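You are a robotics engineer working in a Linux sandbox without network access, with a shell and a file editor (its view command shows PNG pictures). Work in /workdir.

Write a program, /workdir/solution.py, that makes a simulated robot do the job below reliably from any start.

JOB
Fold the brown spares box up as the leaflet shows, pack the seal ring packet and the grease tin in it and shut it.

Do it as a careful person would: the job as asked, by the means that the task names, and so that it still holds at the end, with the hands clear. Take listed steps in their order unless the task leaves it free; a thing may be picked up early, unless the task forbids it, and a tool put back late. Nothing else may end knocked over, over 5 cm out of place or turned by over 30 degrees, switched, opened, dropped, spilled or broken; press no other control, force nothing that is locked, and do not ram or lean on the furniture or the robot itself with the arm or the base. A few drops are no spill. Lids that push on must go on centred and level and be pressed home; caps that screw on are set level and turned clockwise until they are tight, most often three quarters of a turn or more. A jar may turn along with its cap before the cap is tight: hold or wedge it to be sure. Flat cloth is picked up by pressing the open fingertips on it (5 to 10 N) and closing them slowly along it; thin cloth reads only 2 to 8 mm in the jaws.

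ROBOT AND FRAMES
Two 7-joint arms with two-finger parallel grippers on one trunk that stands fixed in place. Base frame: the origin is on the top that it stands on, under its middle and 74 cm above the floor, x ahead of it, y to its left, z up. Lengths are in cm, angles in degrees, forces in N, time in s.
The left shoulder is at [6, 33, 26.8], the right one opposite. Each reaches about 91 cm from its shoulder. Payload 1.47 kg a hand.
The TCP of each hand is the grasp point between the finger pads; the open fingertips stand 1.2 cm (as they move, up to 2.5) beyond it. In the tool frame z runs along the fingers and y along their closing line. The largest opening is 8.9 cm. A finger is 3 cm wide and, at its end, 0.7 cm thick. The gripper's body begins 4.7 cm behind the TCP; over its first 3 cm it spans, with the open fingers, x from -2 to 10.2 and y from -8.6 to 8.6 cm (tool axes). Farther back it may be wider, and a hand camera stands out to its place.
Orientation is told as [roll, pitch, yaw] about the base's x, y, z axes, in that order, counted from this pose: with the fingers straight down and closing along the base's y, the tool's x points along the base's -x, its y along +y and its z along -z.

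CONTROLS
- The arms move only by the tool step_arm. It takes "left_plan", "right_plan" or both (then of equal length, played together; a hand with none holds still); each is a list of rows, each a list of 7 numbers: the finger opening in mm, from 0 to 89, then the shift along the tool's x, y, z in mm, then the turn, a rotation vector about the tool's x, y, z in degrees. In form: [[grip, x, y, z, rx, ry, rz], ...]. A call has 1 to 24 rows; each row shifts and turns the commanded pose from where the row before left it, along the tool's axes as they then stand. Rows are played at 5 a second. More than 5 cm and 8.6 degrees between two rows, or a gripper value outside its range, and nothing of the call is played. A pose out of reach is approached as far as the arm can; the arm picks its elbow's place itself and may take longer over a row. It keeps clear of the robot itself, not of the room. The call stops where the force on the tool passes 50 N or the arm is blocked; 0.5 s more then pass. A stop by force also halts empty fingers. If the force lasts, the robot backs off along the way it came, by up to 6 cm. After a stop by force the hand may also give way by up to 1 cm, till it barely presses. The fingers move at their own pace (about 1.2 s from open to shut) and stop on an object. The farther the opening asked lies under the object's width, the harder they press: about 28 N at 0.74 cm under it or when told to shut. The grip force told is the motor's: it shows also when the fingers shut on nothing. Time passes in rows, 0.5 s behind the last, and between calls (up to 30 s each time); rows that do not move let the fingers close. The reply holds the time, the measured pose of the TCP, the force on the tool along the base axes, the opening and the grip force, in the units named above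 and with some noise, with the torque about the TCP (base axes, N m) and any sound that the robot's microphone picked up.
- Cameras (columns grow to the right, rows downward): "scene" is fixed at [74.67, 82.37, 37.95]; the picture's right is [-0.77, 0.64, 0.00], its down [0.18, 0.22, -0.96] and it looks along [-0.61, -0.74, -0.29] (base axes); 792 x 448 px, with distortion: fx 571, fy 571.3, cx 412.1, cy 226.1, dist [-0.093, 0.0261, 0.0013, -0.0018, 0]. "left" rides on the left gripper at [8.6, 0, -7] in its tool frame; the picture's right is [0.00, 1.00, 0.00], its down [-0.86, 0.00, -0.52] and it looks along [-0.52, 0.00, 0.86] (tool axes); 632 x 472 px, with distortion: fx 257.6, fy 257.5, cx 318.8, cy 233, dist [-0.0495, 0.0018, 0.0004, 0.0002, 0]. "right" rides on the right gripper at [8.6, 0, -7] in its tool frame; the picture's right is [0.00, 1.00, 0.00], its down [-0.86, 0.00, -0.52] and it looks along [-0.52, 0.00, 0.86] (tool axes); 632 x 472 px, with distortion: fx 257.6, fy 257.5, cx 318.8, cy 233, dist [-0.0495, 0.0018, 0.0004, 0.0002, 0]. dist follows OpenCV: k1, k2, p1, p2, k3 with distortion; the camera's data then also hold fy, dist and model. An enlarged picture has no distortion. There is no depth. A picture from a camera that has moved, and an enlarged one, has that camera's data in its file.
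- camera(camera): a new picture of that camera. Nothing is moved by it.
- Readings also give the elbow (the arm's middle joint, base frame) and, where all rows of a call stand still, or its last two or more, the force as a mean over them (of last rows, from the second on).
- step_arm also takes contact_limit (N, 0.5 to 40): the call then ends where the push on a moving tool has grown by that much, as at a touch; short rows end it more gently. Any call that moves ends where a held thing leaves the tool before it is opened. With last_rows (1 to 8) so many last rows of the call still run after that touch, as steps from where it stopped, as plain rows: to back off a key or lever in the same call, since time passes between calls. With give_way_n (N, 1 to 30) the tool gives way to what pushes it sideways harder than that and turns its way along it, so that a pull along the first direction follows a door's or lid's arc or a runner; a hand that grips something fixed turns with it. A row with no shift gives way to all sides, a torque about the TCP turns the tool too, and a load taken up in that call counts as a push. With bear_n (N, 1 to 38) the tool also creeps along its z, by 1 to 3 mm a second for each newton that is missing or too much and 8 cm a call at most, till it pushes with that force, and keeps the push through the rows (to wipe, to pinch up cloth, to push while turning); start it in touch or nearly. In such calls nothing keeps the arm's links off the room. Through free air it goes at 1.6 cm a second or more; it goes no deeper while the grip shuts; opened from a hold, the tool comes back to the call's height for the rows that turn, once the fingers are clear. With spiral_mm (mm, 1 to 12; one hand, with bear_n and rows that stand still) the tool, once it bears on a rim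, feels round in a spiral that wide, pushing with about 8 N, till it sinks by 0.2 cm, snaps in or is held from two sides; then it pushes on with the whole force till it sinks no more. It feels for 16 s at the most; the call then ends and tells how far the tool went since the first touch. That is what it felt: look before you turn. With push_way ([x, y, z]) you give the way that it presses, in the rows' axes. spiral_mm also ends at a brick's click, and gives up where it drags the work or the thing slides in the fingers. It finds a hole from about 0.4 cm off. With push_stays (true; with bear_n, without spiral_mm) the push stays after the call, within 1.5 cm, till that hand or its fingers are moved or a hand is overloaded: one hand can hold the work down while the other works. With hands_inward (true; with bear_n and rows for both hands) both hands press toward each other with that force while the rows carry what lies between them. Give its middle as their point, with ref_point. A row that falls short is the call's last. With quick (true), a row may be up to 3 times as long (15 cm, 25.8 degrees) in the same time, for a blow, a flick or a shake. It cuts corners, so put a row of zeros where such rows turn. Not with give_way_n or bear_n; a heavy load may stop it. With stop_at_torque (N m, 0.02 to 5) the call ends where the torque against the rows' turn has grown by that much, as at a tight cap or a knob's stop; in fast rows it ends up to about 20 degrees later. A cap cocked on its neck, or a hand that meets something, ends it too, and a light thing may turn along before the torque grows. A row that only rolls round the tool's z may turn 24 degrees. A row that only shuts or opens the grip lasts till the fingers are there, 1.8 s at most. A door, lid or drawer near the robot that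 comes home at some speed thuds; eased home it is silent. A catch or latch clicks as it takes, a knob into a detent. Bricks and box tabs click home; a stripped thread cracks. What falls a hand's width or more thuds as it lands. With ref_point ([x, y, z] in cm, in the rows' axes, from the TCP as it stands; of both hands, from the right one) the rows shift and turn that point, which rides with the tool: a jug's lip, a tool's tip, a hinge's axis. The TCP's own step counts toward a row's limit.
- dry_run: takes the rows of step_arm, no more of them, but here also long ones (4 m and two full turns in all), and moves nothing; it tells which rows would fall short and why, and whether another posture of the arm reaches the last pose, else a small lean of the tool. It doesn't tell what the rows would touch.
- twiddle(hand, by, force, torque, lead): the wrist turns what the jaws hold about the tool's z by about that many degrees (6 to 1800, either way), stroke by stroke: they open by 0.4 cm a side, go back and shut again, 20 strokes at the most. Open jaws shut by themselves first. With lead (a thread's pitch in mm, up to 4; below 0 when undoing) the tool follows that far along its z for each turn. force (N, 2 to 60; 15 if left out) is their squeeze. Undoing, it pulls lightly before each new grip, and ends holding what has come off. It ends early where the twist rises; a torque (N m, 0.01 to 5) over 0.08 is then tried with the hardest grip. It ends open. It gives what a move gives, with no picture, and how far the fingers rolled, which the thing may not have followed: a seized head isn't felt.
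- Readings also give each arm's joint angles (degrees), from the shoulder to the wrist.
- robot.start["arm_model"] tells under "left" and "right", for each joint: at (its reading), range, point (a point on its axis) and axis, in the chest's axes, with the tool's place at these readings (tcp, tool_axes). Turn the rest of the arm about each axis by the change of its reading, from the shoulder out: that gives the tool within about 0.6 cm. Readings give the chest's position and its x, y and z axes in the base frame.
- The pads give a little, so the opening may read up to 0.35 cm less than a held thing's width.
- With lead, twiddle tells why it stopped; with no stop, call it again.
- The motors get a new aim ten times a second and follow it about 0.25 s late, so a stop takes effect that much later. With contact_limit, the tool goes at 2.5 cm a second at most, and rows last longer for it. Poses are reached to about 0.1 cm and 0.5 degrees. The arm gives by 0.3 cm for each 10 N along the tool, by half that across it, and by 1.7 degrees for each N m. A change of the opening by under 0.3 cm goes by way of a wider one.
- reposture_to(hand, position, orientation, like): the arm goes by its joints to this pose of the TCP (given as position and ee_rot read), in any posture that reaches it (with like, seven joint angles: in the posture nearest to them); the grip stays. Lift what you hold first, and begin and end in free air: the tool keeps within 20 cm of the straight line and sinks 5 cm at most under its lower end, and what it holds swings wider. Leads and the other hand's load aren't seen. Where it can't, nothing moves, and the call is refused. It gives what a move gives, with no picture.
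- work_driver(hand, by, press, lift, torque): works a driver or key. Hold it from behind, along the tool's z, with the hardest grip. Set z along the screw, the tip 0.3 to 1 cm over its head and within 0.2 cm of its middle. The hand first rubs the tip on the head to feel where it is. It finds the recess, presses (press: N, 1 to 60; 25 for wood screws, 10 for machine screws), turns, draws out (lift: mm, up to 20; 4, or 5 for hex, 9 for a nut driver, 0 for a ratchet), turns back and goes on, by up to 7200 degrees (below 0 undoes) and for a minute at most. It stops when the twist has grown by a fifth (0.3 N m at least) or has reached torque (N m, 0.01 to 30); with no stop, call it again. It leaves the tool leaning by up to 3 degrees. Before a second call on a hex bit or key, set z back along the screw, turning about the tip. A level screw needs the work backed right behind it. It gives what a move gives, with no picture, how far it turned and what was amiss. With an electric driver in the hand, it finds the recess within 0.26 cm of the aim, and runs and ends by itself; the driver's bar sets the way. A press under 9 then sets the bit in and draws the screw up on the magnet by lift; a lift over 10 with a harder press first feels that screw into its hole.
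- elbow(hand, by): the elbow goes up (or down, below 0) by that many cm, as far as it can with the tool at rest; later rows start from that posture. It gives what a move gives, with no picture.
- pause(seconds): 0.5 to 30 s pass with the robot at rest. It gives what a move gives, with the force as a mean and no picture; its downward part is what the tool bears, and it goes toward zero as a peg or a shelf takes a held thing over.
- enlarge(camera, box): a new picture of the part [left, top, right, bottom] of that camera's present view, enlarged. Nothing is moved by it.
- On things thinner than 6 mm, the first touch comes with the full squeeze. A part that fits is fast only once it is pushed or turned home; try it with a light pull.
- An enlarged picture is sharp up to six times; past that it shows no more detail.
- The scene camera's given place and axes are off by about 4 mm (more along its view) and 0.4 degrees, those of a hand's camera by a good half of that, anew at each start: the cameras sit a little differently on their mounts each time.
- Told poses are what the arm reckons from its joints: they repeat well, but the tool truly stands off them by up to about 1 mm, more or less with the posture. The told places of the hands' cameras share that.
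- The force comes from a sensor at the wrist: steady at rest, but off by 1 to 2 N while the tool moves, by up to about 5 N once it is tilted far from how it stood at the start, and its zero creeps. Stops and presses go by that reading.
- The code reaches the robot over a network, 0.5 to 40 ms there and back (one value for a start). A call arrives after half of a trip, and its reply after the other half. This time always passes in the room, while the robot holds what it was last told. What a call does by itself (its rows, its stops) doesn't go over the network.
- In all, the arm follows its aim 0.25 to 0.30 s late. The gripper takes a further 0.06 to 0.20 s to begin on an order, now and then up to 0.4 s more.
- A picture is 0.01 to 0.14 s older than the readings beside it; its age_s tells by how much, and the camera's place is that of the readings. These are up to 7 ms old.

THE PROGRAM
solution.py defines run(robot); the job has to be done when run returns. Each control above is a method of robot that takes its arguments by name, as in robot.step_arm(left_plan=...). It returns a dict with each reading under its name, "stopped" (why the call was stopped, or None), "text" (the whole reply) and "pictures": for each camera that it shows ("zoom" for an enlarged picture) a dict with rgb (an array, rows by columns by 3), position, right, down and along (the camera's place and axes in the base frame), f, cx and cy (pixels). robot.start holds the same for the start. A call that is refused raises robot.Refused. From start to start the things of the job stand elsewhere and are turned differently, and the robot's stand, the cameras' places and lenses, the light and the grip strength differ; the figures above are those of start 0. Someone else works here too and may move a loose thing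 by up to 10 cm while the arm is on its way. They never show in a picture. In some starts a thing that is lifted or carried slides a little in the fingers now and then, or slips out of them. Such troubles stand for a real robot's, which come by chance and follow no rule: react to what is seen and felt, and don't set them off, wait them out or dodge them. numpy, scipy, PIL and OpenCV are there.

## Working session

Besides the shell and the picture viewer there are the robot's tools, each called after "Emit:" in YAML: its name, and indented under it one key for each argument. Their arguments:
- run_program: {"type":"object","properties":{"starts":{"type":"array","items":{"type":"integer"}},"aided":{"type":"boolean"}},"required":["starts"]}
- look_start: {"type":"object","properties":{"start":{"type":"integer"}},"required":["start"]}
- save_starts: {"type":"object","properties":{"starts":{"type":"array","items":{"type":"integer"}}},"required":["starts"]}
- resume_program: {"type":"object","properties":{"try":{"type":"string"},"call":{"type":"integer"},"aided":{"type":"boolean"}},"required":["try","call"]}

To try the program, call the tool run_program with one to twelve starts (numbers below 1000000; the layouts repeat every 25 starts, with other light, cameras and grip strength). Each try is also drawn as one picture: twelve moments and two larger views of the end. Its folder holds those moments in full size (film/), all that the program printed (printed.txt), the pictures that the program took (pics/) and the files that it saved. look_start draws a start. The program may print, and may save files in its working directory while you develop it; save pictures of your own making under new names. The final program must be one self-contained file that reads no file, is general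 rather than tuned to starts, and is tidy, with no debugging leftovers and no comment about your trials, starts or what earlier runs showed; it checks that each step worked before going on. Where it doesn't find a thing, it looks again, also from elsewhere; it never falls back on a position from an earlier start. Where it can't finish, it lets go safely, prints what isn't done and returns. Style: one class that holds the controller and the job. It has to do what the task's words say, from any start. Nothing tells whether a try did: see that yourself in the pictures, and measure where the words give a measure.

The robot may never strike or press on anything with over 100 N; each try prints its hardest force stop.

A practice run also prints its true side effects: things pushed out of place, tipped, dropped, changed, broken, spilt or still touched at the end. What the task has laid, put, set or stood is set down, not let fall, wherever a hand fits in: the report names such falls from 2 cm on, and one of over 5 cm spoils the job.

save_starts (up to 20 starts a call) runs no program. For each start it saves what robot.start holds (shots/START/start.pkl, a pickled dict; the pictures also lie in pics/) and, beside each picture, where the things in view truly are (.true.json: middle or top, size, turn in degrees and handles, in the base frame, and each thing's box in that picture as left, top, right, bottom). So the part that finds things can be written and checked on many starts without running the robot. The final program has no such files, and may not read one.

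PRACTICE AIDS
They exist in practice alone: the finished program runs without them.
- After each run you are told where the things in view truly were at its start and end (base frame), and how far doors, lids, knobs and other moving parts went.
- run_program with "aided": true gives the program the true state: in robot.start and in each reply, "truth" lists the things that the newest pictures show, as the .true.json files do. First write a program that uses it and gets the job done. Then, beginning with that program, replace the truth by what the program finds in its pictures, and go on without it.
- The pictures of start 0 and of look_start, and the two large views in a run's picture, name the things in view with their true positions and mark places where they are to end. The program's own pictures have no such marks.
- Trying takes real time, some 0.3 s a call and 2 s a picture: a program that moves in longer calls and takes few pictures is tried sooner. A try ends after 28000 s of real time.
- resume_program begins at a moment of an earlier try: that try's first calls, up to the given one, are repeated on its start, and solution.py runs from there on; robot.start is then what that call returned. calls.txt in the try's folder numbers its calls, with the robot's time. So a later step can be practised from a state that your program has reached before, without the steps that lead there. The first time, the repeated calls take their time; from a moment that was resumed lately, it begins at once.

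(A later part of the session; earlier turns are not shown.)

Emit:
run_program:
  starts: [0,2,18,20,1,4,5,8]
  aided: true

```text
start 0: the program ran to its end; ended at 1649 s after 966 calls; force stops 0; side effects: none; picture: runs/060_start0/film.png
truly, at the start (base frame, cm): brown spares box middle [18.3, 13.9, 0.2], turned 12.0 degrees; seal ring packet middle [23.2, -24.3, 0.9], turned -33.0 degrees; brown spares box inside top [18.3, 14.1, 0.3], turned 12.0 degrees; grease tin middle [13.3, -19.0, 0.9], turned -20.0 degrees; brown spares box right side middle [29.9, 16.4, 0.2], turned to 0.0 degrees (shut 90.0, open 0.0); brown spares box right front ear middle [32.4, 4.4, 0.2], turned to -0.0 degrees (shut 90.0, open 0.0); brown spares box right back ear middle [27.3, 28.4, 0.2], turned to 0.0 degrees (shut 90.0, open 0.0); brown spares box front wall middle [20.9, 1.8, 0.2], turned to -0.0 degrees (shut 90.0, open 0.0); brown spares box wall top middle [21.5, -1.1, 0.2], turned to -0.0 degrees (shut 90.0, open 0.0); brown spares box inner wall middle [22.2, -3.9, 0.2], turned to -0.0 degrees (shut 90.0, open 0.0); brown spares box back wall middle [15.7, 25.9, 0.2], turned to -0.0 degrees (shut 90.0, open 0.0); brown spares box right lid wing middle [23.7, 40.1, 0.2], turned to 0.0 degrees (shut 90.0, open 0.0); brown spares box left side middle [6.8, 11.4, 0.2], turned to 0.0 degrees (shut 90.0, open 0.0)
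truly, at the end (base frame, cm): brown spares box middle [24.7, -6.3, 0.2], turned 1.0 degrees; seal ring packet middle [27.1, -9.3, 1.2], turned 91.0 degrees; brown spares box inside top [24.7, -6.1, 0.3], turned 1.0 degrees; grease tin middle [22.8, -1.8, 1.2], turned 61.0 degrees; brown spares box wall top middle [24.8, -15.6, 5.5], turned to 81.1 degrees (shut 90.0, open 0.0); brown spares box inner wall middle [24.8, -15.2, 2.9], turned to 98.1 degrees (shut 90.0, open 0.0); brown spares box front wall middle [24.9, -16.0, 2.8], turned to 89.5 degrees (shut 90.0, open 0.0); brown spares box right front ear middle [31.1, -15.5, 2.8], turned to 89.6 degrees (shut 90.0, open 0.0); brown spares box left lid wing middle [15.6, 18.0, 2.7], turned to 94.5 degrees (shut 90.0, open 0.0); brown spares box right side middle [33.8, -6.1, 2.8], turned to 89.7 degrees (shut 90.0, open 0.0); brown spares box lid middle [24.2, 17.8, 0.6], turned to -2.1 degrees (shut 90.0, open 0.0); brown spares box lid flap middle [24.0, 27.6, 2.9], turned to 73.7 degrees (shut 90.0, open 0.0); brown spares box left side middle [15.6, -6.5, 2.8], turned to 91.0 degrees (shut 90.0, open 0.0); brown spares box right lid wing middle [32.9, 18.3, 2.7], turned to 89.6 degrees (shut 90.0, open 0.0); brown spares box left back ear middle [13.0, 4.6, 2.8], turned to -52.8 degrees (shut 90.0, open 0.0); brown spares box back wall middle [24.4, 6.0, 0.3], turned to 3.1 degrees (shut 90.0, open 0.0)
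truly, parts that move: brown spares box right side turns from 90 (shut) to 0 (open) degrees: 0 at the start, 0 to 133.6 on the way, 89.7 at the end; brown spares box right front ear turns from 90 (shut) to 0 (open) degrees: -0 at the start, -0.1 to 145.3 on the way, 89.6 at the end; brown spares box right back ear turns from 90 (shut) to 0 (open) degrees: 0 at the start, 0 to 163 on the way, 91.5 at the end; brown spares box front wall turns from 90 (shut) to 0 (open) degrees: -0 at the start, -0 to 90.5 on the way, 89.5 at the end; brown spares box wall top turns from 90 (shut) to 0 (open) degrees: -0 at the start, -0 to 97 on the way, 81.1 at the end; brown spares box inner wall turns from 90 (shut) to 0 (open) degrees: -0 at the start, -0 to 108.1 on the way, 98.1 at the end; brown spares box back wall turns from 90 (shut) to 0 (open) degrees: -0 at the start, -2.2 to 84.9 on the way, 3.1 at the end; brown spares box right lid wing turns from 90 (shut) to 0 (open) degrees: 0 at the start, 0 to 163.3 on the way, 89.6 at the end

start 2: the program ran to its end; ended at 790 s after 444 calls; force stops 0; side effects: none; picture: runs/060_start2/film.png
truly, at the start (base frame, cm): brown spares box middle [18.3, 0.0, 0.2], turned -6.0 degrees; seal ring packet middle [27.5, -30.2, 0.9], turned -175.0 degrees; brown spares box inside top [18.4, 0.2, 0.3], turned -6.0 degrees; grease tin middle [17.6, -32.4, 0.9], turned 154.0 degrees; brown spares box right side middle [30.1, -1.3, 0.2], turned to 0.0 degrees (shut 90.0, open 0.0); brown spares box right front ear middle [28.7, -13.5, 0.2], turned to -0.0 degrees (shut 90.0, open 0.0); brown spares box right back ear middle [31.4, 10.9, 0.2], turned to 0.0 degrees (shut 90.0, open 0.0); brown spares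 box front wall middle [17.0, -12.2, 0.2], turned to -0.0 degrees (shut 90.0, open 0.0); brown spares box wall top middle [16.7, -15.2, 0.2], turned to -0.0 degrees (shut 90.0, open 0.0); brown spares box inner wall middle [16.3, -18.1, 0.2], turned to -0.0 degrees (shut 90.0, open 0.0); brown spares box back wall middle [19.7, 12.3, 0.2], turned to -0.0 degrees (shut 90.0, open 0.0); brown spares box right lid wing middle [31.8, 23.1, 0.2], turned to 0.0 degrees (shut 90.0, open 0.0)
truly, at the end (base frame, cm): brown spares box middle [23.5, 1.1, 0.2], turned -7.0 degrees; seal ring packet middle [27.5, -30.2, 0.9], turned -175.0 degrees; brown spares box inside top [23.5, 1.2, 0.3], turned -7.0 degrees; grease tin middle [17.6, -32.4, 0.9], turned 154.0 degrees; brown spares box inner wall middle [22.1, -11.8, 5.3], turned to 71.3 degrees (shut 90.0, open 0.0); brown spares box left front ear middle [15.6, -7.9, 3.3], turned to 80.7 degrees (shut 90.0, open 0.0); brown spares box left side middle [13.9, 2.2, 2.8], turned to 78.5 degrees (shut 90.0, open 0.0); brown spares box wall top middle [21.9, -13.3, 3.0], turned to 30.1 degrees (shut 90.0, open 0.0); brown spares box right lid wing middle [37.0, 24.2, 0.2], turned to 0.1 degrees (shut 90.0, open 0.0); brown spares box right back ear middle [31.3, 9.3, 3.3], turned to 94.0 degrees (shut 90.0, open 0.0); brown spares box front wall middle [22.2, -10.9, 1.5], turned to 29.2 degrees (shut 90.0, open 0.0); brown spares box right front ear middle [29.2, -9.5, 3.3], turned to 80.1 degrees (shut 90.0, open 0.0); brown spares box left back ear middle [17.8, 10.9, 3.3], turned to 93.3 degrees (shut 90.0, open 0.0); brown spares box lid middle [26.3, 25.0, 0.2], turned to 0.0 degrees (shut 90.0, open 0.0); brown spares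 box back wall middle [24.9, 13.3, 0.2], turned to -0.0 degrees (shut 90.0, open 0.0); brown spares box right side middle [33.2, 0.0, 2.8], turned to 78.4 degrees (shut 90.0, open 0.0)
truly, parts that move: brown spares box right side turns from 90 (shut) to 0 (open) degrees: 0 at the start, 0 to 133.6 on the way, 78.4 at the end; brown spares box right front ear turns from 90 (shut) to 0 (open) degrees: -0 at the start, -0.2 to 140.6 on the way, 80.1 at the end; brown spares box right back ear turns from 90 (shut) to 0 (open) degrees: 0 at the start, -0.1 to 166.6 on the way, 94 at the end; brown spares box front wall turns from 90 (shut) to 0 (open) degrees: -0 at the start, -0 to 90.6 on the way, 29.2 at the end; brown spares box wall top turns from 90 (shut) to 0 (open) degrees: -0 at the start, -0 to 58.8 on the way, 30.1 at the end; brown spares box inner wall turns from 90 (shut) to 0 (open) degrees: -0 at the start, -0 to 123.6 on the way, 71.3 at the end; brown spares box back wall turns from 90 (shut) to 0 (open) degrees: -0 at the start, -1.9 to 0.7 on the way, -0 at the end; brown spares box right lid wing turns from 90 (shut) to 0 (open) degrees: 0 at the start, 0 to 0.1 on the way, 0.1 at the end

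start 18: the program ran to its end; ended at 1121 s after 670 calls; force stops 2, the hardest at 54 N; side effects: none; picture: runs/060_start18/film.png
truly, at the start (base frame, cm): brown spares box middle [15.2, -12.4, 0.2], turned -177.0 degrees; seal ring packet middle [2.4, 15.1, 0.9], turned -104.0 degrees; brown spares box inside top [15.2, -12.5, 0.3], turned -177.0 degrees; grease tin middle [14.4, 15.6, 0.9], turned -158.0 degrees; leaflet middle [44.1, -8.8, 13.3], turned -102.0 degrees; brown spares box left back ear middle [27.6, -24.0, 0.2], turned to 0.0 degrees (shut 90.0, open 0.0); brown spares box left side middle [27.0, -11.8, 0.2], turned to 0.0 degrees (shut 90.0, open 0.0); brown spares box left lid wing middle [27.2, -36.3, 0.2], turned to 0.0 degrees (shut 90.0, open 0.0); brown spares box left front ear middle [26.4, 0.4, 0.2], turned to -0.0 degrees (shut 90.0, open 0.0); brown spares box back wall middle [15.8, -24.7, 0.2], turned to -0.0 degrees (shut 90.0, open 0.0); brown spares box lid middle [16.4, -36.5, 0.2], turned to 0.0 degrees (shut 90.0, open 0.0); brown spares box inner wall middle [14.3, 5.9, 0.2], turned to -0.0 degrees (shut 90.0, open 0.0); brown spares box wall top middle [14.4, 2.9, 0.2], turned to -0.0 degrees (shut 90.0, open 0.0); brown spares box front wall middle [14.6, -0.1, 0.2], turned to -0.0 degrees (shut 90.0, open 0.0); marker pen middle [45.0, 34.0, 0.9], turned -70.0 degrees
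truly, at the end (base frame, cm): brown spares box middle [24.5, 21.1, 0.2], turned 168.0 degrees; seal ring packet middle [49.3, 19.6, 0.9], turned -180.0 degrees; brown spares box inside top [24.5, 20.9, 0.3], turned 168.0 degrees; grease tin middle [51.1, 37.1, 0.9], turned 20.0 degrees; brown spares box left front ear middle [33.6, 30.0, 3.3], turned to 65.2 degrees (shut 90.0, open 0.0); brown spares box left side middle [34.0, 19.1, 2.8], turned to 78.9 degrees (shut 90.0, open 0.0); brown spares box lid middle [19.6, -2.5, 0.2], turned to -0.0 degrees (shut 90.0, open 0.0); brown spares box left back ear middle [29.3, 10.7, 3.3], turned to 92.2 degrees (shut 90.0, open 0.0); brown spares box right back ear middle [15.6, 13.7, 3.6], turned to 95.0 degrees (shut 90.0, open 0.0); brown spares box back wall middle [22.0, 9.0, 0.2], turned to -0.0 degrees (shut 90.0, open 0.0); brown spares box right front ear middle [19.4, 32.1, 3.6], turned to 83.2 degrees (shut 90.0, open 0.0); brown spares box left lid wing middle [30.1, -5.1, 0.2], turned to 0.2 degrees (shut 90.0, open 0.0); marker pen middle [45.0, 34.0, 0.9], turned -70.0 degrees; brown spares box front wall middle [27.1, 33.2, 0.2], turned to 0.0 degrees (shut 90.0, open 0.0); brown spares box right lid wing middle [8.9, -0.6, 0.2], turned to 0.3 degrees (shut 90.0, open 0.0); brown spares box wall top middle [27.7, 36.1, 0.2], turned to 0.1 degrees (shut 90.0, open 0.0)
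truly, parts that move: brown spares box left back ear turns from 90 (shut) to 0 (open) degrees: 0 at the start, -0.6 to 160.8 on the way, 92.2 at the end; brown spares box left side turns from 90 (shut) to 0 (open) degrees: 0 at the start, 0 to 134.5 on the way, 78.9 at the end; brown spares box left lid wing turns from 90 (shut) to 0 (open) degrees: 0 at the start, 0 to 0.2 on the way, 0.2 at the end; brown spares box left front ear turns from 90 (shut) to 0 (open) degrees: -0 at the start, -0.6 to 144.3 on the way, 65.2 at the end; brown spares box back wall turns from 90 (shut) to 0 (open) degrees: -0 at the start, -2.3 to 2.3 on the way, -0 at the end; brown spares box lid turns from 90 (shut) to 0 (open) degrees: 0 at the start, -0.1 to 0.5 on the way, -0 at the end; brown spares box inner wall turns from 90 (shut) to 0 (open) degrees: -0 at the start, -0 to -0 on the way, -0 at the end; brown spares box wall top turns from 90 (shut) to 0 (open) degrees: -0 at the start, -0 to 0.2 on the way, 0.1 at the end

start 20: the program ran to its end; ended at 637 s after 375 calls; force stops 0; side effects: none; picture: runs/060_start20/film.png
truly, at the start (base frame, cm): brown spares box middle [19.4, -10.0, 0.2], turned -2.0 degrees; seal ring packet middle [18.4, -51.5, 0.9], turned 145.0 degrees; brown spares box inside top [19.4, -9.9, 0.3], turned -2.0 degrees; grease tin middle [25.7, -36.9, 0.9], turned 155.0 degrees; brown spares box right back ear middle [31.7, 1.8, 0.2], turned to 0.0 degrees (shut 90.0, open 0.0); brown spares box right side middle [31.2, -10.5, 0.2], turned to 0.0 degrees (shut 90.0, open 0.0); brown spares box right lid wing middle [31.1, 14.0, 0.2], turned to 0.0 degrees (shut 90.0, open 0.0); brown spares box back wall middle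 [19.9, 2.3, 0.2], turned to -0.0 degrees (shut 90.0, open 0.0); brown spares box right front ear middle [30.8, -22.7, 0.2], turned to -0.0 degrees (shut 90.0, open 0.0); marker pen middle [-15.0, -54.0, 0.9], turned 110.0 degrees; parts bin middle [-19.0, -91.0, 6.3], turned 90.0 degrees; brown spares box lid middle [20.3, 14.1, 0.2], turned to 0.0 degrees (shut 90.0, open 0.0)
truly, at the end (base frame, cm): brown spares box middle [24.4, -6.3, 0.2], turned -7.0 degrees; seal ring packet middle [18.4, -51.5, 0.9], turned 145.0 degrees; brown spares box inside top [24.5, -6.1, 0.3], turned -7.0 degrees; grease tin middle [25.7, -36.9, 0.9], turned 155.0 degrees; brown spares box inner wall middle [22.9, -18.6, 5.6], turned to 71.7 degrees (shut 90.0, open 0.0); brown spares box right front ear middle [30.0, -16.8, 3.3], turned to 81.3 degrees (shut 90.0, open 0.0); brown spares box wall top middle [22.6, -20.3, 3.5], turned to 29.7 degrees (shut 90.0, open 0.0); brown spares box left front ear middle [16.4, -14.9, 3.4], turned to 85.0 degrees (shut 90.0, open 0.0); brown spares box right side middle [34.0, -7.5, 2.8], turned to 78.3 degrees (shut 90.0, open 0.0); brown spares box front wall middle [22.9, -18.0, 1.7], turned to 34.8 degrees (shut 90.0, open 0.0); brown spares box lid middle [27.5, 17.7, 0.2], turned to 0.0 degrees (shut 90.0, open 0.0); brown spares box left side middle [14.8, -5.0, 2.8], turned to 77.4 degrees (shut 90.0, open 0.0); brown spares box right back ear middle [32.4, 2.2, 3.3], turned to 89.0 degrees (shut 90.0, open 0.0); brown spares box left back ear middle [18.8, 3.8, 3.4], turned to 91.7 degrees (shut 90.0, open 0.0); brown spares box right lid wing middle [38.2, 16.7, 0.2], turned to 0.1 degrees (shut 90.0, open 0.0); brown spares box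 back wall middle [26.0, 6.0, 0.2], turned to -0.0 degrees (shut 90.0, open 0.0)
truly, parts that move: brown spares box right back ear turns from 90 (shut) to 0 (open) degrees: 0 at the start, 0 to 157.5 on the way, 89 at the end; brown spares box right side turns from 90 (shut) to 0 (open) degrees: 0 at the start, 0 to 133.6 on the way, 78.3 at the end; brown spares box right lid wing turns from 90 (shut) to 0 (open) degrees: 0 at the start, 0 to 0.1 on the way, 0.1 at the end; brown spares box back wall turns from 90 (shut) to 0 (open) degrees: -0 at the start, -3.2 to 0.3 on the way, -0 at the end; brown spares box right front ear turns from 90 (shut) to 0 (open) degrees: -0 at the start, -0.1 to 143 on the way, 81.3 at the end; brown spares box lid turns from 90 (shut) to 0 (open) degrees: 0 at the start, -0.2 to 3 on the way, 0 at the end; brown spares box lid flap turns from 90 (shut) to 0 (open) degrees: 0 at the start, 0 to 0.3 on the way, 0.3 at the end; brown spares box left lid wing turns from 90 (shut) to 0 (open) degrees: 0 at the start, 0 to 0.4 on the way, 0.3 at the end

start 1: the program ran to its end; ended at 3059 s after 1621 calls; force stops 1, the hardest at 50 N; side effects: none; picture: runs/060_start1/film.png
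truly, at the start (base frame, cm): brown spares box middle [18.6, 12.5, 0.2], turned -19.0 degrees; seal ring packet middle [23.1, -23.0, 0.9], turned -156.0 degrees; brown spares box inside top [18.6, 12.6, 0.3], turned -19.0 degrees; grease tin middle [8.8, -22.2, 0.9], turned -108.0 degrees; brown spares box right side middle [29.7, 8.5, 0.2], turned to 0.0 degrees (shut 90.0, open 0.0); brown spares box right front ear middle [25.6, -3.0, 0.2], turned to -0.0 degrees (shut 90.0, open 0.0); brown spares box right back ear middle [33.8, 20.1, 0.2], turned to 0.0 degrees (shut 90.0, open 0.0)
truly, at the end (base frame, cm): brown spares box middle [25.2, -1.8, 0.2], turned -5.0 degrees; seal ring packet middle [26.8, -6.2, 1.2], turned -95.0 degrees; brown spares box lid flap middle [24.7, -7.9, 15.9], turned to 60.2 degrees (shut 90.0, open 0.0); brown spares box right lid wing middle [34.0, -1.0, 9.6], turned to 89.7 degrees (shut 90.0, open 0.0); brown spares box lid middle [25.4, 1.3, 11.1], turned to 59.6 degrees (shut 90.0, open 0.0); brown spares box wall top middle [24.4, -11.2, 5.5], turned to 81.1 degrees (shut 90.0, open 0.0); brown spares box left lid wing middle [14.7, 1.6, 10.8], turned to 16.3 degrees (shut 90.0, open 0.0); brown spares box inner wall middle [24.4, -10.8, 2.9], turned to 98.0 degrees (shut 90.0, open 0.0); brown spares box right side middle [34.3, -2.6, 2.8], turned to 88.9 degrees (shut 90.0, open 0.0); brown spares box front wall middle [24.3, -11.5, 2.8], turned to 89.5 degrees (shut 90.0, open 0.0); brown spares box back wall middle [26.0, 8.1, 2.8], turned to 82.2 degrees (shut 90.0, open 0.0); brown spares box left side middle [15.9, -1.0, 2.8], turned to 86.9 degrees (shut 90.0, open 0.0); brown spares box left front ear middle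 [12.3, -11.3, 2.7], turned to -66.8 degrees (shut 90.0, open 0.0)
truly, parts that move: brown spares box right side turns from 90 (shut) to 0 (open) degrees: 0 at the start, 0 to 134.7 on the way, 88.9 at the end; brown spares box right front ear turns from 90 (shut) to 0 (open) degrees: -0 at the start, -0.9 to 139.9 on the way, 89.6 at the end; brown spares box right back ear turns from 90 (shut) to 0 (open) degrees: 0 at the start, -0.8 to 160.3 on the way, 89 at the end; brown spares box right lid wing turns from 90 (shut) to 0 (open) degrees: 0 at the start, 0 to 160.9 on the way, 89.7 at the end; brown spares box back wall turns from 90 (shut) to 0 (open) degrees: -0 at the start, -2.7 to 91.2 on the way, 82.2 at the end; brown spares box lid turns from 90 (shut) to 0 (open) degrees: 0 at the start, -2.7 to 91.2 on the way, 59.6 at the end; brown spares box left back ear turns from 90 (shut) to 0 (open) degrees: 0 at the start, -24.5 to 169.4 on the way, 99.2 at the end; brown spares box left side turns from 90 (shut) to 0 (open) degrees: 0 at the start, 0 to 130.1 on the way, 86.9 at the end

start 4: the program ran to its end; ended at 695 s after 397 calls; force stops 0; side effects: none; picture: runs/060_start4/film.png
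truly, at the start (base frame, cm): brown spares box middle [19.2, 9.2, 0.2], turned -2.0 degrees; seal ring packet middle [29.8, -21.8, 0.9], turned -98.0 degrees; brown spares box inside top [19.2, 9.4, 0.3], turned -2.0 degrees; grease tin middle [4.2, -14.0, 0.9], turned 108.0 degrees; brown spares box right side middle [31.0, 8.8, 0.2], turned to 0.0 degrees (shut 90.0, open 0.0); brown spares box right back ear middle [31.3, 21.1, 0.2], turned to 0.0 degrees (shut 90.0, open 0.0); brown spares box right front ear middle [30.6, -3.4, 0.2], turned to -0.0 degrees (shut 90.0, open 0.0); brown spares box back wall middle [19.5, 21.5, 0.2], turned to -0.0 degrees (shut 90.0, open 0.0); brown spares box front wall middle [18.8, -3.1, 0.2], turned to -0.0 degrees (shut 90.0, open 0.0); brown spares box wall top middle [18.7, -6.1, 0.2], turned to -0.0 degrees (shut 90.0, open 0.0); brown spares box right lid wing middle [30.7, 33.3, 0.2], turned to 0.0 degrees (shut 90.0, open 0.0); brown spares box inner wall middle [18.6, -9.1, 0.2], turned to -0.0 degrees (shut 90.0, open 0.0); brown spares box lid middle [19.9, 33.3, 0.2], turned to 0.0 degrees (shut 90.0, open 0.0)
truly, at the end (base frame, cm): brown spares box middle [26.4, -2.8, 0.2], turned -1.0 degrees; seal ring packet middle [25.0, -33.4, 0.9], turned -90.0 degrees; brown spares box inside top [26.4, -2.6, 0.3], turned -1.0 degrees; grease tin middle [4.2, -14.0, 0.9], turned 108.0 degrees; brown spares box inner wall middle [26.3, -13.4, 6.2], turned to 71.5 degrees (shut 90.0, open 0.0); brown spares box left front ear middle [19.5, -12.4, 3.3], turned to 82.7 degrees (shut 90.0, open 0.0); brown spares box front wall middle [26.3, -14.1, 2.3], turned to 52.2 degrees (shut 90.0, open 0.0); brown spares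 box left side middle [16.8, -2.7, 2.8], turned to 79.1 degrees (shut 90.0, open 0.0); brown spares box right front ear middle [33.2, -12.6, 3.4], turned to 82.2 degrees (shut 90.0, open 0.0); brown spares box left back ear middle [19.7, 6.5, 3.3], turned to 92.9 degrees (shut 90.0, open 0.0); brown spares box lid middle [26.6, 21.4, 0.2], turned to -0.1 degrees (shut 90.0, open 0.0); brown spares box left lid wing middle [15.9, 21.8, 0.2], turned to 0.2 degrees (shut 90.0, open 0.0); brown spares box right side middle [36.1, -2.9, 2.8], turned to 77.6 degrees (shut 90.0, open 0.0); brown spares box right back ear middle [33.4, 6.5, 3.4], turned to 88.8 degrees (shut 90.0, open 0.0); brown spares box back wall middle [26.5, 9.6, 0.2], turned to 0.1 degrees (shut 90.0, open 0.0); brown spares box lid flap middle [26.7, 32.7, 0.2], turned to 0.3 degrees (shut 90.0, open 0.0)
truly, parts that move: brown spares box right side turns from 90 (shut) to 0 (open) degrees: 0 at the start, 0 to 132.5 on the way, 77.6 at the end; brown spares box right back ear turns from 90 (shut) to 0 (open) degrees: 0 at the start, 0 to 156.9 on the way, 88.8 at the end; brown spares box right front ear turns from 90 (shut) to 0 (open) degrees: -0 at the start, -0.2 to 144.4 on the way, 82.2 at the end; brown spares box back wall turns from 90 (shut) to 0 (open) degrees: -0 at the start, -2.1 to 0.2 on the way, 0.1 at the end; brown spares box front wall turns from 90 (shut) to 0 (open) degrees: -0 at the start, -0 to 90.6 on the way, 52.2 at the end; brown spares box wall top turns from 90 (shut) to 0 (open) degrees: -0 at the start, -0 to 58.8 on the way, 30.3 at the end; brown spares box right lid wing turns from 90 (shut) to 0 (open) degrees: 0 at the start, 0 to 0.2 on the way, 0.2 at the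 end; brown spares box inner wall turns from 90 (shut) to 0 (open) degrees: -0 at the start, -0 to 123.7 on the way, 71.5 at the end

start 5: the program ran to its end; ended at 481 s after 273 calls; force stops 0; side effects: none; picture: runs/060_start5/film.png
truly, at the start (base frame, cm): brown spares box middle [15.9, -1.7, 0.2], turned -175.0 degrees; seal ring packet middle [17.2, 27.0, 0.9], turned 19.0 degrees; brown spares box inside top [15.9, -1.8, 0.3], turned -175.0 degrees; grease tin middle [28.0, 26.2, 0.9], turned -17.0 degrees; marker pen middle [45.0, 34.0, 0.9], turned -70.0 degrees; brown spares box left front ear middle [26.6, 11.5, 0.2], turned to -0.0 degrees (shut 90.0, open 0.0); brown spares box left side middle [27.6, -0.7, 0.2], turned to 0.0 degrees (shut 90.0, open 0.0); brown spares box left back ear middle [28.6, -12.9, 0.2], turned to 0.0 degrees (shut 90.0, open 0.0); parts bin middle [49.0, 71.0, 6.3], turned -90.0 degrees; leaflet middle [42.9, -25.5, 13.3], turned -99.0 degrees; brown spares box front wall middle [14.8, 10.6, 0.2], turned to -0.0 degrees (shut 90.0, open 0.0); brown spares box wall top middle [14.6, 13.6, 0.2], turned to -0.0 degrees (shut 90.0, open 0.0); brown spares box inner wall middle [14.3, 16.5, 0.2], turned to -0.0 degrees (shut 90.0, open 0.0); brown spares box back wall middle [16.9, -14.0, 0.2], turned to -0.0 degrees (shut 90.0, open 0.0)
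truly, at the end (base frame, cm): brown spares box middle [19.0, -1.4, 0.2], turned -177.0 degrees; seal ring packet middle [17.2, 27.0, 0.9], turned 19.0 degrees; brown spares box inside top [19.0, -1.6, 0.3], turned -177.0 degrees; grease tin middle [28.0, 26.2, 0.9], turned -17.0 degrees; leaflet middle [44.4, -25.7, 13.3], turned -98.0 degrees; brown spares box left front ear middle [25.3, 8.7, 3.3], turned to 81.1 degrees (shut 90.0, open 0.0); brown spares box left side middle [28.7, -0.9, 2.8], turned to 78.6 degrees (shut 90.0, open 0.0); brown spares box left lid wing middle [31.2, -25.2, 0.2], turned to 0.0 degrees (shut 90.0, open 0.0); brown spares box right front ear middle [11.3, 7.8, 3.6], turned to 83.6 degrees (shut 90.0, open 0.0); brown spares box left back ear middle [26.3, -10.2, 3.3], turned to 92.3 degrees (shut 90.0, open 0.0); brown spares box front wall middle [18.3, 10.9, 0.2], turned to 0.1 degrees (shut 90.0, open 0.0); brown spares box wall top middle [18.2, 13.9, 0.2], turned to 0.0 degrees (shut 90.0, open 0.0); brown spares box lid middle [20.4, -25.5, 0.2], turned to 0.0 degrees (shut 90.0, open 0.0); brown spares box inner wall middle [18.0, 16.8, 0.2], turned to 0.0 degrees (shut 90.0, open 0.0); brown spares box right side middle [9.1, -2.0, 2.7], turned to 72.7 degrees (shut 90.0, open 0.0); brown spares box back wall middle [19.7, -13.7, 0.2], turned to -0.0 degrees (shut 90.0, open 0.0)
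truly, parts that move: brown spares box left front ear turns from 90 (shut) to 0 (open) degrees: -0 at the start, -0.2 to 142.7 on the way, 81.1 at the end; brown spares box left side turns from 90 (shut) to 0 (open) degrees: 0 at the start, 0 to 133.9 on the way, 78.6 at the end; brown spares box left back ear turns from 90 (shut) to 0 (open) degrees: 0 at the start, -0.1 to 161.6 on the way, 92.3 at the end; brown spares box front wall turns from 90 (shut) to 0 (open) degrees: -0 at the start, -0 to 1.5 on the way, 0.1 at the end; brown spares box wall top turns from 90 (shut) to 0 (open) degrees: -0 at the start, -0 to 0.1 on the way, 0 at the end; brown spares box inner wall turns from 90 (shut) to 0 (open) degrees: -0 at the start, -0 to -0 on the way, 0 at the end; brown spares box back wall turns from 90 (shut) to 0 (open) degrees: -0 at the start, -1.5 to 0.1 on the way, -0 at the end; brown spares box left lid wing turns from 90 (shut) to 0 (open) degrees: 0 at the start, -3.3 to 0 on the way, 0 at the end

start 8: the program ran to its end; ended at 301 s after 156 calls; force stops 0; side effects: none; picture: runs/060_start8/film.png
truly, at the start (base frame, cm): brown spares box middle [17.2, 16.4, 0.2], turned 7.0 degrees; seal ring packet middle [10.9, -20.2, 0.9], turned -171.0 degrees; brown spares box inside top [17.1, 16.6, 0.3], turned 7.0 degrees; grease tin middle [3.7, -10.4, 0.9], turned 94.0 degrees; brown spares box right front ear middle [30.4, 5.7, 0.2], turned to -0.0 degrees (shut 90.0, open 0.0); brown spares box right back ear middle [27.3, 30.0, 0.2], turned to 0.0 degrees (shut 90.0, open 0.0); brown spares box right side middle [28.9, 17.9, 0.2], turned to 0.0 degrees (shut 90.0, open 0.0); brown spares box inner wall middle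 [19.5, -1.7, 0.2], turned to -0.0 degrees (shut 90.0, open 0.0); brown spares box wall top middle [19.1, 1.2, 0.2], turned to -0.0 degrees (shut 90.0, open 0.0); brown spares box right lid wing middle [24.8, 42.0, 0.2], turned to 0.0 degrees (shut 90.0, open 0.0); brown spares box front wall middle [18.7, 4.2, 0.2], turned to -0.0 degrees (shut 90.0, open 0.0); brown spares box back wall middle [15.6, 28.6, 0.2], turned to -0.0 degrees (shut 90.0, open 0.0); brown spares box lid middle [14.1, 40.3, 0.2], turned to 0.0 degrees (shut 90.0, open 0.0)
truly, at the end (base frame, cm): brown spares box middle [22.9, 17.5, 0.2], turned 10.0 degrees; seal ring packet middle [10.9, -20.2, 0.9], turned -171.0 degrees; brown spares box inside top [22.9, 17.7, 0.3], turned 10.0 degrees; grease tin middle [3.7, -10.4, 0.9], turned 94.0 degrees; brown spares box right back ear middle [30.4, 31.2, 2.7], turned to -0.2 degrees (shut 90.0, open 0.0); brown spares box left front ear middle [13.6, 3.5, 1.2], turned to -0.1 degrees (shut 90.0, open 0.0); brown spares box left side middle [11.5, 15.5, 1.2], turned to 23.8 degrees (shut 90.0, open 0.0); brown spares box right lid wing middle [29.3, 43.5, 0.2], turned to 1.3 degrees (shut 90.0, open 0.0); brown spares box lid middle [18.8, 41.3, 0.2], turned to -0.0 degrees (shut 90.0, open 0.0); brown spares box front wall middle [25.0, 5.4, 0.2], turned to 0.3 degrees (shut 90.0, open 0.0); brown spares box back wall middle [20.8, 29.7, 0.2], turned to -0.0 degrees (shut 90.0, open 0.0); brown spares box wall top middle [25.5, 2.4, 0.2], turned to -0.0 degrees (shut 90.0, open 0.0); brown spares box inner wall middle [26.0, -0.5, 0.2], turned to -0.0 degrees (shut 90.0, open 0.0); brown spares box lid flap middle [16.8, 52.5, 0.2], turned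 to 0.0 degrees (shut 90.0, open 0.0); brown spares box right front ear middle [34.5, 7.1, 2.7], turned to -0.2 degrees (shut 90.0, open 0.0); brown spares box left back ear middle [9.4, 27.6, 1.2], turned to -1.5 degrees (shut 90.0, open 0.0)
truly, parts that move: brown spares box right front ear turns from 90 (shut) to 0 (open) degrees: -0 at the start, -0.2 to -0 on the way, -0.2 at the end; brown spares box right back ear turns from 90 (shut) to 0 (open) degrees: 0 at the start, -0.2 to 0 on the way, -0.2 at the end; brown spares box right side turns from 90 (shut) to 0 (open) degrees: 0 at the start, 0 to 134.2 on the way, 78.5 at the end; brown spares box inner wall turns from 90 (shut) to 0 (open) degrees: -0 at the start, -0 to -0 on the way, -0 at the end; brown spares box wall top turns from 90 (shut) to 0 (open) degrees: -0 at the start, -0 to -0 on the way, -0 at the end; brown spares box right lid wing turns from 90 (shut) to 0 (open) degrees: 0 at the start, 0 to 1.5 on the way, 1.3 at the end; brown spares box front wall turns from 90 (shut) to 0 (open) degrees: -0 at the start, -0 to 0.8 on the way, 0.3 at the end; brown spares box back wall turns from 90 (shut) to 0 (open) degrees: -0 at the start, -0 to 2.2 on the way, -0 at the end
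```

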